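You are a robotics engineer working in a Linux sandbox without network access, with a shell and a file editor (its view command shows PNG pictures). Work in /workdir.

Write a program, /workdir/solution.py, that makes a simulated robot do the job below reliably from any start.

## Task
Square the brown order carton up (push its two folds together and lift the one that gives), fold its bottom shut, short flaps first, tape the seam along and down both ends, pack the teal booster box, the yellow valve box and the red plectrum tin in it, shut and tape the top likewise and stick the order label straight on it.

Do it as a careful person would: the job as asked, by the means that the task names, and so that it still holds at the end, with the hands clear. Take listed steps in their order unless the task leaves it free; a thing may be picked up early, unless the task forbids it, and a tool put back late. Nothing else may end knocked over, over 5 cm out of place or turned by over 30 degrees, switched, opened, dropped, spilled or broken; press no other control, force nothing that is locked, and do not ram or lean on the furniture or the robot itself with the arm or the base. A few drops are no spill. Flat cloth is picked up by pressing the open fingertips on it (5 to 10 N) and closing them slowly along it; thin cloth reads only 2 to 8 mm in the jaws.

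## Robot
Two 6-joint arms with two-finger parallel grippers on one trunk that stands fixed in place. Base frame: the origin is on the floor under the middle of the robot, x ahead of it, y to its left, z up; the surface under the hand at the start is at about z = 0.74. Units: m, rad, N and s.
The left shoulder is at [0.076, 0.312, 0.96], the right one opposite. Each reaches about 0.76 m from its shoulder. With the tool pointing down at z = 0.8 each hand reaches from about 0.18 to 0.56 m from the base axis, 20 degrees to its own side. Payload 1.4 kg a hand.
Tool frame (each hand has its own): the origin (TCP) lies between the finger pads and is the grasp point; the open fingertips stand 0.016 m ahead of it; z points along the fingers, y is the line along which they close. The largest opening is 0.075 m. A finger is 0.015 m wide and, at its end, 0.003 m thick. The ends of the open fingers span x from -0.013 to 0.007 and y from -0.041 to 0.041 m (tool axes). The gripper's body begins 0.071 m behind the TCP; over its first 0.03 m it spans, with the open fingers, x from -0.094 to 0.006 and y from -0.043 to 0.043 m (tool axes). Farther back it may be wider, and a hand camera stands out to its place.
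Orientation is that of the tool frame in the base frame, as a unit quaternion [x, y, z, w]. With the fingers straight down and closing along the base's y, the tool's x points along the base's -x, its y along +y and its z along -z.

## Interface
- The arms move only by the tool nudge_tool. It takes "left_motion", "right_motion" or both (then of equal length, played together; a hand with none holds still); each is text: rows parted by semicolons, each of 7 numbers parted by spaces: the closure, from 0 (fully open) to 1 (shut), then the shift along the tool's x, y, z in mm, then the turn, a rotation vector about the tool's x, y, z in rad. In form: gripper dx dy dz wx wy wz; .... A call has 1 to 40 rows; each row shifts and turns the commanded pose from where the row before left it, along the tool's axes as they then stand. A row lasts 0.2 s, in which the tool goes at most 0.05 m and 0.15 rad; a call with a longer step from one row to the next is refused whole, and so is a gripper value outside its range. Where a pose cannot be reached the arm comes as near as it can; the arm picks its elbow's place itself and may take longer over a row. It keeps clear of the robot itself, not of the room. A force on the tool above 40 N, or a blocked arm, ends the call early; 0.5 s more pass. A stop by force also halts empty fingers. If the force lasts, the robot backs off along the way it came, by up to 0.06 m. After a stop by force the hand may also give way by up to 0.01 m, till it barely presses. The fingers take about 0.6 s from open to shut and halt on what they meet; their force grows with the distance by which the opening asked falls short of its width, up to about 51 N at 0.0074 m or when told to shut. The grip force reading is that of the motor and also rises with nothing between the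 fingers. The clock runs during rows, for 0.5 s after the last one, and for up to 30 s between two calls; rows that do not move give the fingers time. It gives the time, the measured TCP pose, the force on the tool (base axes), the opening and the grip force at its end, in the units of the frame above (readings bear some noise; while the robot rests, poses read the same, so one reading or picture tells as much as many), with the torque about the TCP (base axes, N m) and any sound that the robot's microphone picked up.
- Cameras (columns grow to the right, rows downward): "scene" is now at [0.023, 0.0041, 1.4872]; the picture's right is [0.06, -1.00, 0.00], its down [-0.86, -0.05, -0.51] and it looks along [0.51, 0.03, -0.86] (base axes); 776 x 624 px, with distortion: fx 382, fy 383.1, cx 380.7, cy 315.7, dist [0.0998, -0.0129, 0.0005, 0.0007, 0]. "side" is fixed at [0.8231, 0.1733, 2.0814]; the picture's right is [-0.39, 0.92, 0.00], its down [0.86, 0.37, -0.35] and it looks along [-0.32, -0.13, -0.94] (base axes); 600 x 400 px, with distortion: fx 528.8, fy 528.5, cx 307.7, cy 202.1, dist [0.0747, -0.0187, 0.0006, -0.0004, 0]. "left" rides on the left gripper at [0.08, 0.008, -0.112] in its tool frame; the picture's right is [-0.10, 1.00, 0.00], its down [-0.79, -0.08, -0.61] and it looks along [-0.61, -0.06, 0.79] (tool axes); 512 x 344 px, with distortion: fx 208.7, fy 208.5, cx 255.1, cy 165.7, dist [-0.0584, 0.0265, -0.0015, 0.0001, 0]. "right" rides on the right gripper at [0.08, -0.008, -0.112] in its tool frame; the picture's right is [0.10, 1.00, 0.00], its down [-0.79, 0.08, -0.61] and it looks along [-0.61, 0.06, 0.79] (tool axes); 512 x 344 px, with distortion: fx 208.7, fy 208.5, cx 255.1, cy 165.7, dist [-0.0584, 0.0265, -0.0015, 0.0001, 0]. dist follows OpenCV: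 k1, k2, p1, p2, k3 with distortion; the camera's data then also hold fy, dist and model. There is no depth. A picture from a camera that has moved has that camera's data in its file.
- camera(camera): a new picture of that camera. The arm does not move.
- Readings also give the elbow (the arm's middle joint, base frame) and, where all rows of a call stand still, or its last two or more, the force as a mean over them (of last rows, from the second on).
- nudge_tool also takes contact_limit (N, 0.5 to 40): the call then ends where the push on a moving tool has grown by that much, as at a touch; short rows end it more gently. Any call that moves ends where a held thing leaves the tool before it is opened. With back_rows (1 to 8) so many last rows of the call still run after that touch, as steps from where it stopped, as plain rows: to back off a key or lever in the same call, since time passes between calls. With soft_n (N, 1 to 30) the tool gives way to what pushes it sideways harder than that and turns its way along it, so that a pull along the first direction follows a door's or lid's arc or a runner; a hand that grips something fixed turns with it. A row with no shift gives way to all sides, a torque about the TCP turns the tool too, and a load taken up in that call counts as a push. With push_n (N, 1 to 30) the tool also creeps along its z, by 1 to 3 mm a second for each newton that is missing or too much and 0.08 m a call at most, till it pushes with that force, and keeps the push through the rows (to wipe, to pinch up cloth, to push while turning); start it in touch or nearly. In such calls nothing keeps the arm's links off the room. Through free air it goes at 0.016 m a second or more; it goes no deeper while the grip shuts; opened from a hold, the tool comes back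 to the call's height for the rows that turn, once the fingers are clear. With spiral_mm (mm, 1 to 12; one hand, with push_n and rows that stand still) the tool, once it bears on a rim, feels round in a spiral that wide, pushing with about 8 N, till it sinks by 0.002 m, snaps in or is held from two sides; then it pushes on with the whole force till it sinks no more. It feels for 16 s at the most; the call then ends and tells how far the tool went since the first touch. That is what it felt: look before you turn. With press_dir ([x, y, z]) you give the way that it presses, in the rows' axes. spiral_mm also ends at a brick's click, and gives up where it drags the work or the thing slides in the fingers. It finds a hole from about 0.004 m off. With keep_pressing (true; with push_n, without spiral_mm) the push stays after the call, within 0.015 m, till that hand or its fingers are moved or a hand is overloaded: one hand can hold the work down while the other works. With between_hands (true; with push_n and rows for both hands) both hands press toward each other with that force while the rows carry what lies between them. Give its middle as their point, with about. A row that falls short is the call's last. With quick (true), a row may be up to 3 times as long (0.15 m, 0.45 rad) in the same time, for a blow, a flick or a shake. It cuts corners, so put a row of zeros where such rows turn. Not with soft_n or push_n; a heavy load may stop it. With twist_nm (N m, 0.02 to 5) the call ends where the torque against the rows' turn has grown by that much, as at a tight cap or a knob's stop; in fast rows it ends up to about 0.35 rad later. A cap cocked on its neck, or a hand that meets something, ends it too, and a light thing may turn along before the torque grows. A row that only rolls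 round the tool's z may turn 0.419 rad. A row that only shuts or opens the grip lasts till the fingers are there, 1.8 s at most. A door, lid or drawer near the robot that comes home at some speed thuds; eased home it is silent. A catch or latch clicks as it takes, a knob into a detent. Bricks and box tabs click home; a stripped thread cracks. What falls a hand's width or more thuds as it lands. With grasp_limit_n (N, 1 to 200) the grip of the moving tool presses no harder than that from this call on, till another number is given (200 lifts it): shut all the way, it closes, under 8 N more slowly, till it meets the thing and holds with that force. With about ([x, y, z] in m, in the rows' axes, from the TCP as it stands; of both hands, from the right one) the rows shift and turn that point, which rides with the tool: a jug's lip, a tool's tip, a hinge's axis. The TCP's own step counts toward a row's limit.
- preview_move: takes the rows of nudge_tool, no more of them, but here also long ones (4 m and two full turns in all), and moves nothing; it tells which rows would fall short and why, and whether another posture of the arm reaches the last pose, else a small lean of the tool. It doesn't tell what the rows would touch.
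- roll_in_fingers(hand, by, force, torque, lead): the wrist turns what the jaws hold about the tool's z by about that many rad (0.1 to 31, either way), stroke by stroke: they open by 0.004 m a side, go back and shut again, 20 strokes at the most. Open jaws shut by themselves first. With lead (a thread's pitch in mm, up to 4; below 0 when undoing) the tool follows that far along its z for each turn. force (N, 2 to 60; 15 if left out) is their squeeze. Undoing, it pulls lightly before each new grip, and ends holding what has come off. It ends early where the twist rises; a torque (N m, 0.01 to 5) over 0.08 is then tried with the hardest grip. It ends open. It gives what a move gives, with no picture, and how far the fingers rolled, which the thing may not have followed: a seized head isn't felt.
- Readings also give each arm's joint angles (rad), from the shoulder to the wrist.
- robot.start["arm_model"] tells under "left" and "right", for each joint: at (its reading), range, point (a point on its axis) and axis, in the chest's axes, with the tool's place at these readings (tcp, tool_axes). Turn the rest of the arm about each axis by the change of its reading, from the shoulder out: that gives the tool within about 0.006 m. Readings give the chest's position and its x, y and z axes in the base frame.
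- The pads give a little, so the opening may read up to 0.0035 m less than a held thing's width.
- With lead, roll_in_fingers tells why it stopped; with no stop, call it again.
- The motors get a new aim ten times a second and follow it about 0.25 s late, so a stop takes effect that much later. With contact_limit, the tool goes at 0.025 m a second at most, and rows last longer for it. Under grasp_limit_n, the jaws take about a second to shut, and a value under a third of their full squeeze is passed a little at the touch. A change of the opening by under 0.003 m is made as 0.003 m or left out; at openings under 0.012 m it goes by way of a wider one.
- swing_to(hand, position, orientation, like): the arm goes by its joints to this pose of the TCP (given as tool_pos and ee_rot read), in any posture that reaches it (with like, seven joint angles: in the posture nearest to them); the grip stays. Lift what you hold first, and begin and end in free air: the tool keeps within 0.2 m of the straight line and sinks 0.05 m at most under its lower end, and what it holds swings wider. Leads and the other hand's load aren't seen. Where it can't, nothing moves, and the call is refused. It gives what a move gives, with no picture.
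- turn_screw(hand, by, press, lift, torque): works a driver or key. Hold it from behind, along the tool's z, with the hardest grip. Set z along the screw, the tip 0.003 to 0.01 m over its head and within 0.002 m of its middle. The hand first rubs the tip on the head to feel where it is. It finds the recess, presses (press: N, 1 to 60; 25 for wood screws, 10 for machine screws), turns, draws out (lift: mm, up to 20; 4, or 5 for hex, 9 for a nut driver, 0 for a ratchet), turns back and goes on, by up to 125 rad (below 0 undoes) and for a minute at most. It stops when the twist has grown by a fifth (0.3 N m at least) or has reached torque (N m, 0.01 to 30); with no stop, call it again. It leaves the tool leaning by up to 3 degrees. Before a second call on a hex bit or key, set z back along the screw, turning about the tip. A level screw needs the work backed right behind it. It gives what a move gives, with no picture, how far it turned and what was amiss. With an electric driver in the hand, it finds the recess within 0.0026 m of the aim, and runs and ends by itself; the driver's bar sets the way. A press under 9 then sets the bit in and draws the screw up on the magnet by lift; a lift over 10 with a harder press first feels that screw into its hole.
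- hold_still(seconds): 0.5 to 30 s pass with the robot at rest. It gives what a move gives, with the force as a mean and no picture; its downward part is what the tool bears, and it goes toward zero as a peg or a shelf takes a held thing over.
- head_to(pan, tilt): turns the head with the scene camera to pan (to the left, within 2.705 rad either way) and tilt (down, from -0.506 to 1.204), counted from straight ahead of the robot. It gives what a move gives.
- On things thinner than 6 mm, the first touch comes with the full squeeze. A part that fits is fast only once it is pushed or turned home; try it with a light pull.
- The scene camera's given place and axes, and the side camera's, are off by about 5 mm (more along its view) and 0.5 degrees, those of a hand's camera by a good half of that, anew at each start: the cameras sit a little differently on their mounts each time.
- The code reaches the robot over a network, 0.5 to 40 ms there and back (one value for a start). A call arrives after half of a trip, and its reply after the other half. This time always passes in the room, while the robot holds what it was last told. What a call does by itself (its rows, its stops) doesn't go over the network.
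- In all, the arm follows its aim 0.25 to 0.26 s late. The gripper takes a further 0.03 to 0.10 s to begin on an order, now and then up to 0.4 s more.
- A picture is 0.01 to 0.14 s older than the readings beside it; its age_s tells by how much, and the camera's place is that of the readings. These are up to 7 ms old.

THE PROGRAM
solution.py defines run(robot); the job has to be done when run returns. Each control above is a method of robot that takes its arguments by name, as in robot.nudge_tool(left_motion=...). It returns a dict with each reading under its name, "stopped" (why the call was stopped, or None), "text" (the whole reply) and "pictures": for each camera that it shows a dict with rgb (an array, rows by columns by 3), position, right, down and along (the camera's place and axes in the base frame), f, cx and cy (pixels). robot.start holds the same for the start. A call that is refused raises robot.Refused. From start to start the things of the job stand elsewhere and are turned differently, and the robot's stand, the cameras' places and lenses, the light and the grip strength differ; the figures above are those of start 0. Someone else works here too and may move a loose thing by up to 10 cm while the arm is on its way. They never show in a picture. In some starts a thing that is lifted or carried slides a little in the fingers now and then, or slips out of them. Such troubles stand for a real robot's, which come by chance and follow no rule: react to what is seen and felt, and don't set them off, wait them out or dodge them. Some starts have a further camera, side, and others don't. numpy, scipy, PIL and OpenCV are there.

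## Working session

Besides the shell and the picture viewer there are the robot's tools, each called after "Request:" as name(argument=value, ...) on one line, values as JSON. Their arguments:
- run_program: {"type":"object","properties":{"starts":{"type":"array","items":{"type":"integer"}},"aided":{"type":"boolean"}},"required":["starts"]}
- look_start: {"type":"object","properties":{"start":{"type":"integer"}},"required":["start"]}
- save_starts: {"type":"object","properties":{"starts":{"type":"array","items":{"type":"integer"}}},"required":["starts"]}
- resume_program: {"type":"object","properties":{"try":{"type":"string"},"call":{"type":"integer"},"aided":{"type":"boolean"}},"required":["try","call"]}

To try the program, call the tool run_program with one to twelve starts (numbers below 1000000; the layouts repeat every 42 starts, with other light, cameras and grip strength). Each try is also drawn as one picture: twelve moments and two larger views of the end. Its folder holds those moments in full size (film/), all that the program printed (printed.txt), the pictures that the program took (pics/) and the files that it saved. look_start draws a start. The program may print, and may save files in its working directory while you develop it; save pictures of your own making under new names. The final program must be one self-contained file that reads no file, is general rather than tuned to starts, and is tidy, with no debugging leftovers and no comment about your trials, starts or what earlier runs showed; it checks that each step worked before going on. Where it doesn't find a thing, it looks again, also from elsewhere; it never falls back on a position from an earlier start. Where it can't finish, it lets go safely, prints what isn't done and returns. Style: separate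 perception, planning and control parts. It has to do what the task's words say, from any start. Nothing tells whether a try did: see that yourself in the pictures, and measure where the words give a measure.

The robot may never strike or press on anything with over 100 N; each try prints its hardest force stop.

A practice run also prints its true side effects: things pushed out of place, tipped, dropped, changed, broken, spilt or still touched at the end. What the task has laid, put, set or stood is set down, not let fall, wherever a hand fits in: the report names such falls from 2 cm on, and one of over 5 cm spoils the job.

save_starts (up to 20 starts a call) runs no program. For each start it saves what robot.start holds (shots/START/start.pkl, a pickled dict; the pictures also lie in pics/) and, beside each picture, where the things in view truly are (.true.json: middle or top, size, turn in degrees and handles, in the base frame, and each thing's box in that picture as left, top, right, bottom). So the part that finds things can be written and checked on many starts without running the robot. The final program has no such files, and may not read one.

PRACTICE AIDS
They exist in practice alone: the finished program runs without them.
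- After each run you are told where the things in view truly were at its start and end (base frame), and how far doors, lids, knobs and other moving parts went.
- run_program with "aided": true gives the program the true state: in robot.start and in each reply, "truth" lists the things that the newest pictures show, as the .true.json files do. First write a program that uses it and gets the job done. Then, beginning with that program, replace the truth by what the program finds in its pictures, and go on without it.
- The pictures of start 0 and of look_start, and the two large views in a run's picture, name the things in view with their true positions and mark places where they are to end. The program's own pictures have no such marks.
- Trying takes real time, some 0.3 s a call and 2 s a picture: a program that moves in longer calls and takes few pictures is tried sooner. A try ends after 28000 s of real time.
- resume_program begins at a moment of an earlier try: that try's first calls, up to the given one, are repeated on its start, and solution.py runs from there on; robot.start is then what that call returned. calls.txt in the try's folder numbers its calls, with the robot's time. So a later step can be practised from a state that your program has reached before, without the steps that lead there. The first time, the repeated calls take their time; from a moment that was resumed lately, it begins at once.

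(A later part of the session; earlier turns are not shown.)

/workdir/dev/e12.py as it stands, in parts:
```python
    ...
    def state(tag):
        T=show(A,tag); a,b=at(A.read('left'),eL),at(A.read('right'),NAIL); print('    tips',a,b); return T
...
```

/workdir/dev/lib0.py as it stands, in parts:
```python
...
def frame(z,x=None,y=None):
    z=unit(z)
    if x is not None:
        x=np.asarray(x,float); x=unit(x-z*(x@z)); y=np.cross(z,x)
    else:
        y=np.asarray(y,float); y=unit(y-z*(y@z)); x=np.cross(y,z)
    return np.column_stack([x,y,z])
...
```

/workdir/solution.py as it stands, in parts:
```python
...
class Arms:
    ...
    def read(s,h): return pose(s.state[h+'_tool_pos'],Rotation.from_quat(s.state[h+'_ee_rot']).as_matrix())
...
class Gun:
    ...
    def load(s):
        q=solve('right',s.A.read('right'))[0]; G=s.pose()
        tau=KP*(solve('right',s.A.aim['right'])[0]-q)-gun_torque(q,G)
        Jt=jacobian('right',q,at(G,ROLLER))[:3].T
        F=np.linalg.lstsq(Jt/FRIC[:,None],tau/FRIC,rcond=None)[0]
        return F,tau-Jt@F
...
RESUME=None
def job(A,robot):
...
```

```bash
cd /workdir
cat > dev/core.py <<'E'
import numpy as np
import cv2
from scipy.spatial.transform import Rotation

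# ======================================================================================
# Geometry
# ======================================================================================
X, Y, Z = np.eye(3)
ZERO = np.zeros(3)
HANDS = ('left', 'right')


def sin(deg):
    return np.sin(np.radians(deg))


def cos(deg):
    return np.cos(np.radians(deg))


def unit(v):
    return np.asarray(v, float) / np.linalg.norm(v)


def heading(deg):
    return np.array([cos(deg), sin(deg), 0.0])


def bearing(v):
    return float(np.degrees(np.arctan2(v[1], v[0])))


def wrap(deg, period=360):
    return (deg + period / 2) % period - period / 2


def turn(axis, deg):
    return Rotation.from_rotvec(unit(axis) * np.radians(deg)).as_matrix()


def rotvec(R):
    return Rotation.from_matrix(R).as_rotvec()


def axes(z, x=None, y=None):
    """The rotation with this z axis whose x (or y) axis lies nearest to the given one."""
    z = unit(z)
    x = np.cross(y, z) if x is None else np.asarray(x, float)
    x = unit(x - z * (x @ z))
    return np.column_stack([x, np.cross(z, x), z])


def pose(p, R=np.eye(3)):
    T = np.eye(4)
    T[:3, :3], T[:3, 3] = R, p
    return T


def inv(T):
    return pose(-T[:3, :3].T @ T[:3, 3], T[:3, :3].T)


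def at(T, p):
    return np.asarray(p, float) @ T[:3, :3].T + T[:3, 3]


def shifted(T, d):
    return pose(T[:3, 3] + d, T[:3, :3])


def blend(A, B, f):
    spin = Rotation.from_rotvec(f * rotvec(A[:3, :3].T @ B[:3, :3])).as_matrix()
    return pose(A[:3, 3] + f * (B[:3, 3] - A[:3, 3]), A[:3, :3] @ spin)


def steps_between(A, B, step, spin):
    D = inv(A) @ B
    return max(1, int(np.ceil(max(np.linalg.norm(D[:3, 3]) / step, np.linalg.norm(rotvec(D[:3, :3])) / spin))))


# ======================================================================================
# The robot's arms
# ======================================================================================
LOW = np.array([-2.583, -1.536, 0.40, -1.536, 0.035, -2.059])
HIGH = np.array([3.019, 2.059, 3.054, 1.536, 3.107, 2.059])
UPPER_ARM, FOREARM, ELBOW_CRANK = 0.264, 0.25224, 0.24018
STIFFNESS = np.array([80.0, 80.0, 80.0, 10.0, 10.0, 10.0])         # N m / rad
JOINT_LAG = np.array([0.0055, 0.015, 0.0145, 0.015, 0.0145, 0.012])  # rad lost to friction
JOINT_SAG = np.array([0.0, 0.002, 0.003, 0.0, 0.0, 0.0])
JAWS = 0.075
NAIL = np.array([-0.003, 0.0, 0.016])                              # middle of the fingertips, tool frame


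def side(hand):
    return 1 if hand == 'right' else -1


def shoulder(hand):
    return np.array([0.06, -0.3 * side(hand), 0.9601])


def solve(hand, T):
    """Joint angles for a tool pose, and by how much they stay within the limits."""
    s, x, z = side(hand), T[:3, 0], T[:3, 2]
    rel = T[:3, 3] - 0.1663 * z - 0.044 * x - shoulder(hand)
    azimuth = np.arctan2(rel[1], rel[0])
    out, across = heading(np.degrees(azimuth)), heading(np.degrees(azimuth) + 90)
    yaw, pitch = np.arcsin(np.clip(z @ across, -1, 1)), np.arctan2(-z[2], z @ out)
    x0 = np.cross(across, out * np.cos(pitch) - Z * np.sin(pitch))
    roll = np.arctan2(x @ np.cross(z, x0), x @ x0)
    r, up = np.hypot(rel[0], rel[1]) - 0.02 - 0.074 * np.cos(pitch), rel[2] + 0.074 * np.sin(pitch)
    a, b, span = UPPER_ARM, FOREARM, np.hypot(r, up)
    d = np.clip(span, 0.02, a + b - 1e-6)
    q2 = np.arctan2(r, up) - np.arccos(np.clip((a * a + d * d - b * b) / (2 * a * d), -1, 1))
    q3 = np.pi - np.arccos(np.clip((a * a + b * b - d * d) / (2 * a * b), -1, 1)) + ELBOW_CRANK
    q = np.array([s * azimuth, q2, q3, pitch - q2 - q3 + np.pi / 2, np.pi / 2 - s * yaw, s * roll])
    return q, min((q - LOW).min(), (HIGH - q).min(), (a + b - span - 0.005) * 8)


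def chain(hand, q):
    """The tool pose, a point on each joint's axis, and those axes."""
    s = side(hand)
    out, across = heading(np.degrees(s * q[0])), heading(np.degrees(s * q[0]) + 90)

    def pitched(angle):
        return out * np.cos(angle) - Z * np.sin(angle)

    base = shoulder(hand)
    second = base + 0.02 * out
    elbow = second + UPPER_ARM * pitched(q[1] - np.pi / 2)
    fourth = elbow + FOREARM * pitched(q[1] + q[2] - np.pi / 2 - ELBOW_CRANK)
    d = pitched(q[1] + q[2] + q[3] - np.pi / 2)
    wrist, yaw = fourth + 0.074 * d, -s * (q[4] - np.pi / 2)
    z, x0 = d * np.cos(yaw) + across * np.sin(yaw), np.cross(across, d)
    x = x0 * np.cos(s * q[5]) + np.cross(z, x0) * np.sin(s * q[5])
    tool = pose(wrist + 0.1663 * z + 0.044 * x, np.column_stack([x, np.cross(z, x), z]))
    return tool, np.array([base, second, elbow, fourth, wrist, wrist]), np.array([s * Z, across, across, across, s * x0, s * z])


def forward(hand, q):
    return chain(hand, q)[0]


def jacobian(hand, q, point=ZERO):
    """Of a point given in the tool frame."""
    tool, points, joint_axes = chain(hand, q)
    return np.vstack([np.cross(joint_axes, at(tool, point) - points).T, joint_axes.T])


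class Goal:
    """A tool pose, with the force that the tool is to put on its work at a point of the tool."""

    def __init__(self, T, force=ZERO, point=NAIL, torque=ZERO):
        self.T = T
        self.wrench = np.concatenate([force, np.cross(T[:3, :3] @ point, force) + torque])

    @classmethod
    def of(cls, goal):
        return goal if isinstance(goal, cls) else cls(goal)

    def towards(self, other, f):
        wrench = self.wrench + f * (other.wrench - self.wrench)
        return Goal(blend(self.T, other.T, f), wrench[:3], ZERO, wrench[3:])

    def shifted(self, d):
        return Goal(shifted(self.T, d), self.wrench[:3], ZERO, self.wrench[3:])


def touch(place, R, force=ZERO, point=NAIL):
    """The goal that brings a point of the tool to a place."""
    return Goal(pose(place - R @ point, R), force, point)


class Arms:
    """Drives both arms. The joints are springs with friction, so the command leads each goal by the
    deflection that its force, the load in the hand and the friction will cause."""

    def __init__(self, robot):
        self.robot, self.state = robot, robot.start
        self.aim, self.goal, self.slack, self.trim = {}, {}, {}, {}
        self.opening = {h: JAWS for h in HANDS}
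        self.load = {h: (0.0, ZERO) for h in HANDS}
        for hand in HANDS:
            self._take_over(hand, self.pose(hand))

    def _take_over(self, hand, T):
        self.aim[hand], self.goal[hand] = T, Goal(T)
        self.slack[hand], self.trim[hand] = np.zeros(6), np.zeros(6)

    def pose(self, hand):
        return pose(self.state[hand + '_tool_pos'], Rotation.from_quat(self.state[hand + '_ee_rot']).as_matrix())

    def tip(self, hand, point=NAIL):
        return at(self.pose(hand), point)

    def width(self, hand):
        return self.state[hand + '_width']

    def _command(self, hand, goal):
        q, before = solve(hand, goal.T)[0], solve(hand, self.goal[hand].T)[0]
        self.goal[hand] = goal
        self.slack[hand] = np.clip(self.slack[hand] + (q - before) / 0.004, -1, 1)
        weight, centre = self.load[hand]
        torque = jacobian(hand, q).T @ goal.wrench + jacobian(hand, q, centre)[2] * weight
        q = q + torque / STIFFNESS + JOINT_LAG * self.slack[hand] - JOINT_SAG + self.trim[hand]
        return forward(hand, np.clip(q, LOW + 0.02, HIGH - 0.02))

    def _play(self, paths, **options):
        """Sends goals, one a row. False if a force or a block ended the motion."""
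        rows = {h: [] for h in paths}
        for goals in zip(*paths.values()):
            aims = {h: self._command(h, g) for h, g in zip(paths, goals)}
            n = max(steps_between(self.aim[h], aims[h], 0.048, 0.145) for h in paths)
            for h in paths:
                way = [blend(self.aim[h], aims[h], i / n) for i in range(n + 1)]
                for A, B in zip(way, way[1:]):
                    D = inv(A) @ B
                    row = (1 - self.opening[h] / JAWS, *D[:3, 3] * 1000, *rotvec(D[:3, :3]))
                    rows[h].append(' '.join('%.5f' % v for v in row))
                self.aim[h] = aims[h]
        for i in range(0, len(rows[h]), 40):
            self.state = self.robot.nudge_tool(**{h + '_motion': ';'.join(r[i:i + 40]) for h, r in rows.items()}, **options)
            if self.state['stopped']:
                for h in HANDS:
                    self._take_over(h, self.pose(h))
                return False
        return True

    def move(self, step=0.03, spin=0.12, rest=0, **ways):
        """Straight lines through each hand's goals; both hands reach their n-th goal together."""
        given = {h: ways.pop(h) for h in HANDS if h in ways}
        given = {h: [Goal.of(g) for g in (w if isinstance(w, list) else [w])] for h, w in given.items()}
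        paths = {h: [self.goal[h]] for h in given}
        for k in range(max(map(len, given.values()))):
            legs = {h: (paths[h][-1], w[min(k, len(w) - 1)]) for h, w in given.items()}
            n = max(max(steps_between(a.T, b.T, step, spin), int(np.ceil(np.linalg.norm((a.wrench - b.wrench)[:3]) / 3)))
                    for a, b in legs.values())
            for h, (a, b) in legs.items():
                paths[h] += [a.towards(b, (i + 1) / n) for i in range(n)]
        return self._play({h: p[1:] + p[-1:] * rest for h, p in paths.items()}, **ways)

    def both(self, stages, **options):
        return self.move(**{h: [stage[h] for stage in stages] for h in HANDS}, **options)

    def swing(self, step=0.045, **goals):
        """Through free air, joint by joint."""
        ends = {h: (solve(h, self.goal[h].T)[0], solve(h, Goal.of(g).T)[0]) for h, g in goals.items()}
        n = 1 + int(max(np.abs(b - a).max() for a, b in ends.values()) / 0.09)
        ways = {h: [forward(h, a + (b - a) * i / n) for i in range(1, n)] + [goals[h]] for h, (a, b) in ends.items()}
        return self.move(step=step, spin=0.14, **ways)

    def jaws(self, rest=1, grasp_limit_n=None, **openings):
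        self.opening.update(openings)
        options = {'grasp_limit_n': grasp_limit_n} if grasp_limit_n else {}
        return self._play({h: [self.goal[h]] * rest for h in openings}, **options)

    def wait(self, seconds):
        self.state = self.robot.hold_still(seconds=seconds)

    def miss(self, hand, point=NAIL):
        """Where the point is, from where it should be."""
        return self.tip(hand, point) - at(self.goal[hand].T, point)
E
cat > dev/aid.py <<'E'

import pickle
np.set_printoptions(precision=3, suppress=True, linewidth=200)
LOG=[]
def _logged(f):
    def g(s,*a,**k):
        if f.__name__=='_play':
            for h,p in a[0].items():
                m=min(p,key=lambda g:solve(h,g.T)[1]); q,v=solve(h,m.T)
                if v<0: print('  ! reach',h,round(v,3),q)
        r=f(s,*a,**k)
        extra=s.state['stopped'] or s.state['text'].split('t: ')[0]
        if extra: print('  !',extra[:200])
        LOG.append(dict(t=s.state['t'],arms=pickle.dumps({k:({h:(g.T,g.wrench) for h,g in v.items()} if k=='goal' else v) for k,v in s.__dict__.items() if k not in('robot','state')},0),state={k:v for k,v in s.state.items() if k not in('pictures','text','truth')}))
        return r
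    return g
Arms._play=_logged(Arms._play); Arms.wait=_logged(Arms.wait)
def restore(A,blob):
    d=pickle.loads(blob); d['goal']={h:Goal(T,w[:3],ZERO,w[3:]) for h,(T,w) in d['goal'].items()}; A.__dict__.update(d)
def truth(rep): return {t['name'].replace('brown order carton','C'):t for t in rep['truth']}
def cstate(A,tag,cam='scene'):
    T=truth(A.robot.camera(camera=cam)); c=T.get('C',{})
    print(tag,'t',A.state['t'],c.get('centre'),c.get('yaw'),c.get('tilt'),' '.join('%s%s=%.0f'%(k.split()[1][0],k.split()[2][0],v['now']) for k,v in sorted(T.items()) if k.startswith('C ') and 'now' in v and abs(v['now'])>2.5 and k not in('C back wall','C right wall')),'miss',*[(A.miss(h)*1000).round().astype(int) for h in HANDS])
    LOG.append(dict(t=A.state['t'],tag=tag,truth=T)); return T
L,W,H,FL,TH=.22,.15,.10,.075,.0035
def flap_grip(phi,psi,sg=-1,d0=0.052):
    d=-Y*cos(phi)-Z*sin(phi); n=np.cross(d,X)
    return pose(np.array([0,-H/2,W/2+TH/2])+d0*d,axes(turn(n,psi)@-d,y=sg*n))
def standing(T):
    t=heading(T['C']['yaw']); n=np.cross(Z,t); C=np.array(T['C']['centre'])+0.0768*n; C[2]=0.9165; return C,t,n
ROLLER=np.array([.2355,-.0335,0]); ROLL=np.array([.1295,.026,0])
def gun_grip(gx,psi,rev): return pose([gx,0,0],axes([sin(psi),0,-cos(psi)],y=[0,-1.0 if rev else 1.0,0]))
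def gun_at(c,T,lam):
    x=-sin(lam)*T-cos(lam)*Z; y=-cos(lam)*T+sin(lam)*Z
    R=np.column_stack([x,y,np.cross(x,y)]); return pose(c-R@ROLLER,R)
def sync(A,h,G):
    A.state=A.robot.swing_to(hand=h,position=list(G[:3,3]),orientation=list(Rotation.from_matrix(G[:3,:3]).as_quat())); A._take_over(h,G)
E
cat > dev/mk2.py <<'E'
"""mk2.py exp.py [try [call]] : core + aid + exp -> solution.py, with the arms' state of that moment embedded"""
import sys,pickle,glob
exp=sys.argv[1]; extra='RESUME=None\n'
if len(sys.argv)>2:
    d=glob.glob('/workdir/runs/%s*'%sys.argv[2])[0]
    calls=[l.split() for l in open(d+'/calls.txt') if l[0].isdigit()]
    moves=[c for c in calls if c[3]!='camera']
    a=sys.argv[3] if len(sys.argv)>3 else None
    c=moves[-1] if a is None else min(moves,key=lambda c:abs(float(c[1])-float(a[1:]))) if a[0]=='t' else [c for c in moves if int(c[0])<=int(a)][-1]
    l=min([l for l in pickle.load(open(d+'/log.pkl','rb')) if 'arms' in l],key=lambda l:abs(l['t']-float(c[1])))
    assert abs(l['t']-float(c[1]))<0.11,(l['t'],c)
    extra='RESUME=%r\n'%l['arms']
    print('resume',d.split('/')[-1],'call',c[0])
run='''
def run(robot):
    A=Arms(robot)
    if RESUME: restore(A,RESUME)
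    try: job(A,robot)
    finally: pickle.dump(LOG,open('log.pkl','wb'))
'''
open('/workdir/solution.py','w').write(''.join(open('/workdir/dev/'+f).read() for f in ('core.py','aid.py'))+extra+open('/workdir/dev/'+exp).read()+run)
E
cat > dev/s4.py <<'E'
exec(open('/workdir/dev/core.py').read()+open('/workdir/dev/aid.py').read())
for h,a0,a1 in (('right',-270,-210),('right',-270,-200),('right',-90,-30),('left',-90,-30),('left',-270,-210),('left',-90,-20)):
  out=[]
  for x,y,zc in ((.36,0,.866),(.42,0,.866),(.47,0,.866),(.42,-.08,.866),(.42,.06,.866),(.36,0,.795),(.47,0,.795)):
    best=[]
    for psi in range(-60,70,10):
      for sg in (1,-1):
        best.append((round(float(min(solve(h,pose([x,y,zc],turn(Z,a)@turn(X,-90))@flap_grip(-8,psi,sg))[1] for a in np.linspace(a0,a1,5))),2),psi,sg))
    out.append(max(best))
  print(h,a0,a1,out)
E
python3 dev/s4.py; grep -n " 69.0" runs/033_start8/calls.txt
```

```text
right -270 -210 [(0.24, 0, 1), (0.15, 0, 1), (0.06, 0, 1), (0.04, 10, 1), (0.19, -10, 1), (0.3, 10, 1), (0.13, 10, 1)]
right -270 -200 [(0.04, 0, 1), (-0.07, 10, 1), (-0.16, 0, 1), (-0.03, -10, -1), (-0.04, -10, 1), (0.12, 10, 1), (-0.09, 10, 1)]
right -90 -30 [(-0.54, 10, -1), (-0.86, 10, -1), (-1.15, 10, -1), (-0.53, 10, -1), (-1.16, 10, -1), (-0.33, 10, -1), (-0.96, 10, -1)]
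left -90 -30 [(0.57, -60, 1), (0.24, -60, 1), (-0.16, -60, 1), (0.08, -60, 1), (0.27, -60, 1), (0.67, -50, 1), (0.04, -60, 1)]
left -270 -210 [(0.86, 50, -1), (0.96, 50, -1), (0.79, 50, -1), (0.8, 60, -1), (0.89, 40, -1), (0.81, 40, -1), (0.9, 50, -1)]
left -90 -20 [(0.57, -60, 1), (0.24, -60, 1), (-0.16, -60, 1), (0.08, -60, 1), (0.27, -60, 1), (0.67, -50, 1), (0.04, -60, 1)]
51:51 69.0 s nudge_tool
52:52 69.0 s camera
```

```bash
cd /workdir; ls dev runs tmp
```

```text
dev:
aid.py
core.py
e1.py
e10.py
e11.py
e12.py
e13.py
e14.py
e15.py
e16.py
e17.py
e18.py
e2.py
e3.py
e4.py
e5.py
e6.py
e7.py
e8.py
e9.py
fric.py
kin.py
lg.py
lib0.py
lib1.py
mk.py
mk2.py
mont.py
s1.py
s2.py
s3.py
s4.py
stiff.py
stiff2.py

runs:
004_start2
005_start2
006_start2
007_start2
008_start18
009_start8
010_start8
011_start8
012_start8
013_start8
014_start8
015_start8
016_start8
017_start8
018_start8
019_start8
020_start8
021_start8
022_start8
023_start8
024_start8
025_start8
026_start8
027_start8
028_start8
029_start8
030_start8
031_start8
032_start8
033_start8
034_start3
034_start5
034_start8

tmp:
a.png
b.png
ortho.py
z.py
```

```bash
cd /workdir; cat dev/core.py; cat dev/aid.py; cat dev/mk2.py
```

```text
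import numpy as np
import cv2
from scipy.spatial.transform import Rotation

# ======================================================================================
# Geometry
# ======================================================================================
X, Y, Z = np.eye(3)
ZERO = np.zeros(3)
HANDS = ('left', 'right')


def sin(deg):
    return np.sin(np.radians(deg))


def cos(deg):
    return np.cos(np.radians(deg))


def unit(v):
    return np.asarray(v, float) / np.linalg.norm(v)


def heading(deg):
    return np.array([cos(deg), sin(deg), 0.0])


def bearing(v):
    return float(np.degrees(np.arctan2(v[1], v[0])))


def wrap(deg, period=360):
    return (deg + period / 2) % period - period / 2


def turn(axis, deg):
    return Rotation.from_rotvec(unit(axis) * np.radians(deg)).as_matrix()


def rotvec(R):
    return Rotation.from_matrix(R).as_rotvec()


def axes(z, x=None, y=None):
    """The rotation with this z axis whose x (or y) axis lies nearest to the given one."""
    z = unit(z)
    x = np.cross(y, z) if x is None else np.asarray(x, float)
    x = unit(x - z * (x @ z))
    return np.column_stack([x, np.cross(z, x), z])


def pose(p, R=np.eye(3)):
    T = np.eye(4)
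    T[:3, :3], T[:3, 3] = R, p
    return T


def inv(T):
    return pose(-T[:3, :3].T @ T[:3, 3], T[:3, :3].T)


def at(T, p):
    return np.asarray(p, float) @ T[:3, :3].T + T[:3, 3]


def shifted(T, d):
    return pose(T[:3, 3] + d, T[:3, :3])


def blend(A, B, f):
    spin = Rotation.from_rotvec(f * rotvec(A[:3, :3].T @ B[:3, :3])).as_matrix()
    return pose(A[:3, 3] + f * (B[:3, 3] - A[:3, 3]), A[:3, :3] @ spin)


def steps_between(A, B, step, spin):
    D = inv(A) @ B
    return max(1, int(np.ceil(max(np.linalg.norm(D[:3, 3]) / step, np.linalg.norm(rotvec(D[:3, :3])) / spin))))


# ======================================================================================
# The robot's arms
# ======================================================================================
LOW = np.array([-2.583, -1.536, 0.40, -1.536, 0.035, -2.059])
HIGH = np.array([3.019, 2.059, 3.054, 1.536, 3.107, 2.059])
UPPER_ARM, FOREARM, ELBOW_CRANK = 0.264, 0.25224, 0.24018
STIFFNESS = np.array([80.0, 80.0, 80.0, 10.0, 10.0, 10.0])         # N m / rad
JOINT_LAG = np.array([0.0055, 0.015, 0.0145, 0.015, 0.0145, 0.012])  # rad lost to friction
JOINT_SAG = np.array([0.0, 0.002, 0.003, 0.0, 0.0, 0.0])
JAWS = 0.075
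NAIL = np.array([-0.003, 0.0, 0.016])                              # middle of the fingertips, tool frame


def side(hand):
    return 1 if hand == 'right' else -1


def shoulder(hand):
    return np.array([0.06, -0.3 * side(hand), 0.9601])


def solve(hand, T):
    """Joint angles for a tool pose, and by how much they stay within the limits."""
    s, x, z = side(hand), T[:3, 0], T[:3, 2]
    rel = T[:3, 3] - 0.1663 * z - 0.044 * x - shoulder(hand)
    azimuth = np.arctan2(rel[1], rel[0])
    out, across = heading(np.degrees(azimuth)), heading(np.degrees(azimuth) + 90)
    yaw, pitch = np.arcsin(np.clip(z @ across, -1, 1)), np.arctan2(-z[2], z @ out)
    x0 = np.cross(across, out * np.cos(pitch) - Z * np.sin(pitch))
    roll = np.arctan2(x @ np.cross(z, x0), x @ x0)
    r, up = np.hypot(rel[0], rel[1]) - 0.02 - 0.074 * np.cos(pitch), rel[2] + 0.074 * np.sin(pitch)
    a, b, span = UPPER_ARM, FOREARM, np.hypot(r, up)
    d = np.clip(span, 0.02, a + b - 1e-6)
    q2 = np.arctan2(r, up) - np.arccos(np.clip((a * a + d * d - b * b) / (2 * a * d), -1, 1))
    q3 = np.pi - np.arccos(np.clip((a * a + b * b - d * d) / (2 * a * b), -1, 1)) + ELBOW_CRANK
    q = np.array([s * azimuth, q2, q3, pitch - q2 - q3 + np.pi / 2, np.pi / 2 - s * yaw, s * roll])
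    return q, min((q - LOW).min(), (HIGH - q).min(), (a + b - span - 0.005) * 8)


def chain(hand, q):
    """The tool pose, a point on each joint's axis, and those axes."""
    s = side(hand)
    out, across = heading(np.degrees(s * q[0])), heading(np.degrees(s * q[0]) + 90)

    def pitched(angle):
        return out * np.cos(angle) - Z * np.sin(angle)

    base = shoulder(hand)
    second = base + 0.02 * out
    elbow = second + UPPER_ARM * pitched(q[1] - np.pi / 2)
    fourth = elbow + FOREARM * pitched(q[1] + q[2] - np.pi / 2 - ELBOW_CRANK)
    d = pitched(q[1] + q[2] + q[3] - np.pi / 2)
    wrist, yaw = fourth + 0.074 * d, -s * (q[4] - np.pi / 2)
    z, x0 = d * np.cos(yaw) + across * np.sin(yaw), np.cross(across, d)
    x = x0 * np.cos(s * q[5]) + np.cross(z, x0) * np.sin(s * q[5])
    tool = pose(wrist + 0.1663 * z + 0.044 * x, np.column_stack([x, np.cross(z, x), z]))
    return tool, np.array([base, second, elbow, fourth, wrist, wrist]), np.array([s * Z, across, across, across, s * x0, s * z])


def forward(hand, q):
    return chain(hand, q)[0]


def jacobian(hand, q, point=ZERO):
    """Of a point given in the tool frame."""
    tool, points, joint_axes = chain(hand, q)
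    return np.vstack([np.cross(joint_axes, at(tool, point) - points).T, joint_axes.T])


class Goal:
    """A tool pose, with the force that the tool is to put on its work at a point of the tool."""

    def __init__(self, T, force=ZERO, point=NAIL, torque=ZERO):
        self.T = T
        self.wrench = np.concatenate([force, np.cross(T[:3, :3] @ point, force) + torque])

    @classmethod
    def of(cls, goal):
        return goal if isinstance(goal, cls) else cls(goal)

    def towards(self, other, f):
        wrench = self.wrench + f * (other.wrench - self.wrench)
        return Goal(blend(self.T, other.T, f), wrench[:3], ZERO, wrench[3:])

    def shifted(self, d):
        return Goal(shifted(self.T, d), self.wrench[:3], ZERO, self.wrench[3:])


def touch(place, R, force=ZERO, point=NAIL):
    """The goal that brings a point of the tool to a place."""
    return Goal(pose(place - R @ point, R), force, point)


class Arms:
    """Drives both arms. The joints are springs with friction, so the command leads each goal by the
    deflection that its force, the load in the hand and the friction will cause."""

    def __init__(self, robot):
        self.robot, self.state = robot, robot.start
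        self.aim, self.goal, self.slack, self.trim = {}, {}, {}, {}
        self.opening = {h: JAWS for h in HANDS}
        self.load = {h: (0.0, ZERO) for h in HANDS}
        for hand in HANDS:
            self._take_over(hand, self.pose(hand))

    def _take_over(self, hand, T):
        self.aim[hand], self.goal[hand] = T, Goal(T)
        self.slack[hand], self.trim[hand] = np.zeros(6), np.zeros(6)

    def pose(self, hand):
        return pose(self.state[hand + '_tool_pos'], Rotation.from_quat(self.state[hand + '_ee_rot']).as_matrix())

    def tip(self, hand, point=NAIL):
        return at(self.pose(hand), point)

    def width(self, hand):
        return self.state[hand + '_width']

    def _command(self, hand, goal):
        q, before = solve(hand, goal.T)[0], solve(hand, self.goal[hand].T)[0]
        self.goal[hand] = goal
        self.slack[hand] = np.clip(self.slack[hand] + (q - before) / 0.004, -1, 1)
        weight, centre = self.load[hand]
        torque = jacobian(hand, q).T @ goal.wrench + jacobian(hand, q, centre)[2] * weight
        q = q + torque / STIFFNESS + JOINT_LAG * self.slack[hand] - JOINT_SAG + self.trim[hand]
        return forward(hand, np.clip(q, LOW + 0.02, HIGH - 0.02))

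    def _play(self, paths, **options):
        """Sends goals, one a row. False if a force or a block ended the motion."""
        rows = {h: [] for h in paths}
        for goals in zip(*paths.values()):
            aims = {h: self._command(h, g) for h, g in zip(paths, goals)}
            n = max(steps_between(self.aim[h], aims[h], 0.048, 0.145) for h in paths)
            for h in paths:
                way = [blend(self.aim[h], aims[h], i / n) for i in range(n + 1)]
                for A, B in zip(way, way[1:]):
                    D = inv(A) @ B
                    row = (1 - self.opening[h] / JAWS, *D[:3, 3] * 1000, *rotvec(D[:3, :3]))
                    rows[h].append(' '.join('%.5f' % v for v in row))
                self.aim[h] = aims[h]
        for i in range(0, len(rows[h]), 40):
            self.state = self.robot.nudge_tool(**{h + '_motion': ';'.join(r[i:i + 40]) for h, r in rows.items()}, **options)
            if self.state['stopped']:
                for h in HANDS:
                    self._take_over(h, self.pose(h))
                return False
        return True

    def move(self, step=0.03, spin=0.12, rest=0, **ways):
        """Straight lines through each hand's goals; both hands reach their n-th goal together."""
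        given = {h: ways.pop(h) for h in HANDS if h in ways}
        given = {h: [Goal.of(g) for g in (w if isinstance(w, list) else [w])] for h, w in given.items()}
        paths = {h: [self.goal[h]] for h in given}
        for k in range(max(map(len, given.values()))):
            legs = {h: (paths[h][-1], w[min(k, len(w) - 1)]) for h, w in given.items()}
            n = max(max(steps_between(a.T, b.T, step, spin), int(np.ceil(np.linalg.norm((a.wrench - b.wrench)[:3]) / 3)))
                    for a, b in legs.values())
            for h, (a, b) in legs.items():
                paths[h] += [a.towards(b, (i + 1) / n) for i in range(n)]
        return self._play({h: p[1:] + p[-1:] * rest for h, p in paths.items()}, **ways)

    def both(self, stages, **options):
        return self.move(**{h: [stage[h] for stage in stages] for h in HANDS}, **options)

    def swing(self, step=0.045, **goals):
        """Through free air, joint by joint."""
        ends = {h: (solve(h, self.goal[h].T)[0], solve(h, Goal.of(g).T)[0]) for h, g in goals.items()}
        n = 1 + int(max(np.abs(b - a).max() for a, b in ends.values()) / 0.09)
        ways = {h: [forward(h, a + (b - a) * i / n) for i in range(1, n)] + [goals[h]] for h, (a, b) in ends.items()}
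        return self.move(step=step, spin=0.14, **ways)

    def jaws(self, rest=1, grasp_limit_n=None, **openings):
        self.opening.update(openings)
        options = {'grasp_limit_n': grasp_limit_n} if grasp_limit_n else {}
        return self._play({h: [self.goal[h]] * rest for h in openings}, **options)

    def wait(self, seconds):
        self.state = self.robot.hold_still(seconds=seconds)

    def miss(self, hand, point=NAIL):
        """Where the point is, from where it should be."""
        return self.tip(hand, point) - at(self.goal[hand].T, point)

import pickle
np.set_printoptions(precision=3, suppress=True, linewidth=200)
LOG=[]
def _logged(f):
    def g(s,*a,**k):
        if f.__name__=='_play':
            for h,p in a[0].items():
                m=min(p,key=lambda g:solve(h,g.T)[1]); q,v=solve(h,m.T)
                if v<0: print('  ! reach',h,round(v,3),q)
        r=f(s,*a,**k)
        extra=s.state['stopped'] or s.state['text'].split('t: ')[0]
        if extra: print('  !',extra[:200])
        LOG.append(dict(t=s.state['t'],arms=pickle.dumps({k:({h:(g.T,g.wrench) for h,g in v.items()} if k=='goal' else v) for k,v in s.__dict__.items() if k not in('robot','state')},0),state={k:v for k,v in s.state.items() if k not in('pictures','text','truth')}))
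        return r
    return g
Arms._play=_logged(Arms._play); Arms.wait=_logged(Arms.wait)
def restore(A,blob):
    d=pickle.loads(blob); d['goal']={h:Goal(T,w[:3],ZERO,w[3:]) for h,(T,w) in d['goal'].items()}; A.__dict__.update(d)
def truth(rep): return {t['name'].replace('brown order carton','C'):t for t in rep['truth']}
def cstate(A,tag,cam='scene'):
    T=truth(A.robot.camera(camera=cam)); c=T.get('C',{})
    print(tag,'t',A.state['t'],c.get('centre'),c.get('yaw'),c.get('tilt'),' '.join('%s%s=%.0f'%(k.split()[1][0],k.split()[2][0],v['now']) for k,v in sorted(T.items()) if k.startswith('C ') and 'now' in v and abs(v['now'])>2.5 and k not in('C back wall','C right wall')),'miss',*[(A.miss(h)*1000).round().astype(int) for h in HANDS])
    LOG.append(dict(t=A.state['t'],tag=tag,truth=T)); return T
L,W,H,FL,TH=.22,.15,.10,.075,.0035
def flap_grip(phi,psi,sg=-1,d0=0.052):
    d=-Y*cos(phi)-Z*sin(phi); n=np.cross(d,X)
    return pose(np.array([0,-H/2,W/2+TH/2])+d0*d,axes(turn(n,psi)@-d,y=sg*n))
def standing(T):
    t=heading(T['C']['yaw']); n=np.cross(Z,t); C=np.array(T['C']['centre'])+0.0768*n; C[2]=0.9165; return C,t,n
ROLLER=np.array([.2355,-.0335,0]); ROLL=np.array([.1295,.026,0])
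def gun_grip(gx,psi,rev): return pose([gx,0,0],axes([sin(psi),0,-cos(psi)],y=[0,-1.0 if rev else 1.0,0]))
def gun_at(c,T,lam):
    x=-sin(lam)*T-cos(lam)*Z; y=-cos(lam)*T+sin(lam)*Z
    R=np.column_stack([x,y,np.cross(x,y)]); return pose(c-R@ROLLER,R)
def sync(A,h,G):
    A.state=A.robot.swing_to(hand=h,position=list(G[:3,3]),orientation=list(Rotation.from_matrix(G[:3,:3]).as_quat())); A._take_over(h,G)
"""mk2.py exp.py [try [call]] : core + aid + exp -> solution.py, with the arms' state of that moment embedded"""
import sys,pickle,glob
exp=sys.argv[1]; extra='RESUME=None\n'
if len(sys.argv)>2:
    d=glob.glob('/workdir/runs/%s*'%sys.argv[2])[0]
    calls=[l.split() for l in open(d+'/calls.txt') if l[0].isdigit()]
    moves=[c for c in calls if c[3]!='camera']
    a=sys.argv[3] if len(sys.argv)>3 else None
    c=moves[-1] if a is None else min(moves,key=lambda c:abs(float(c[1])-float(a[1:]))) if a[0]=='t' else [c for c in moves if int(c[0])<=int(a)][-1]
    l=min([l for l in pickle.load(open(d+'/log.pkl','rb')) if 'arms' in l],key=lambda l:abs(l['t']-float(c[1])))
    assert abs(l['t']-float(c[1]))<0.11,(l['t'],c)
    extra='RESUME=%r\n'%l['arms']
    print('resume',d.split('/')[-1],'call',c[0])
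run='''
def run(robot):
    A=Arms(robot)
    if RESUME: restore(A,RESUME)
    try: job(A,robot)
    finally: pickle.dump(LOG,open('log.pkl','wb'))
'''
open('/workdir/solution.py','w').write(''.join(open('/workdir/dev/'+f).read() for f in ('core.py','aid.py'))+extra+open('/workdir/dev/'+exp).read()+run)
```

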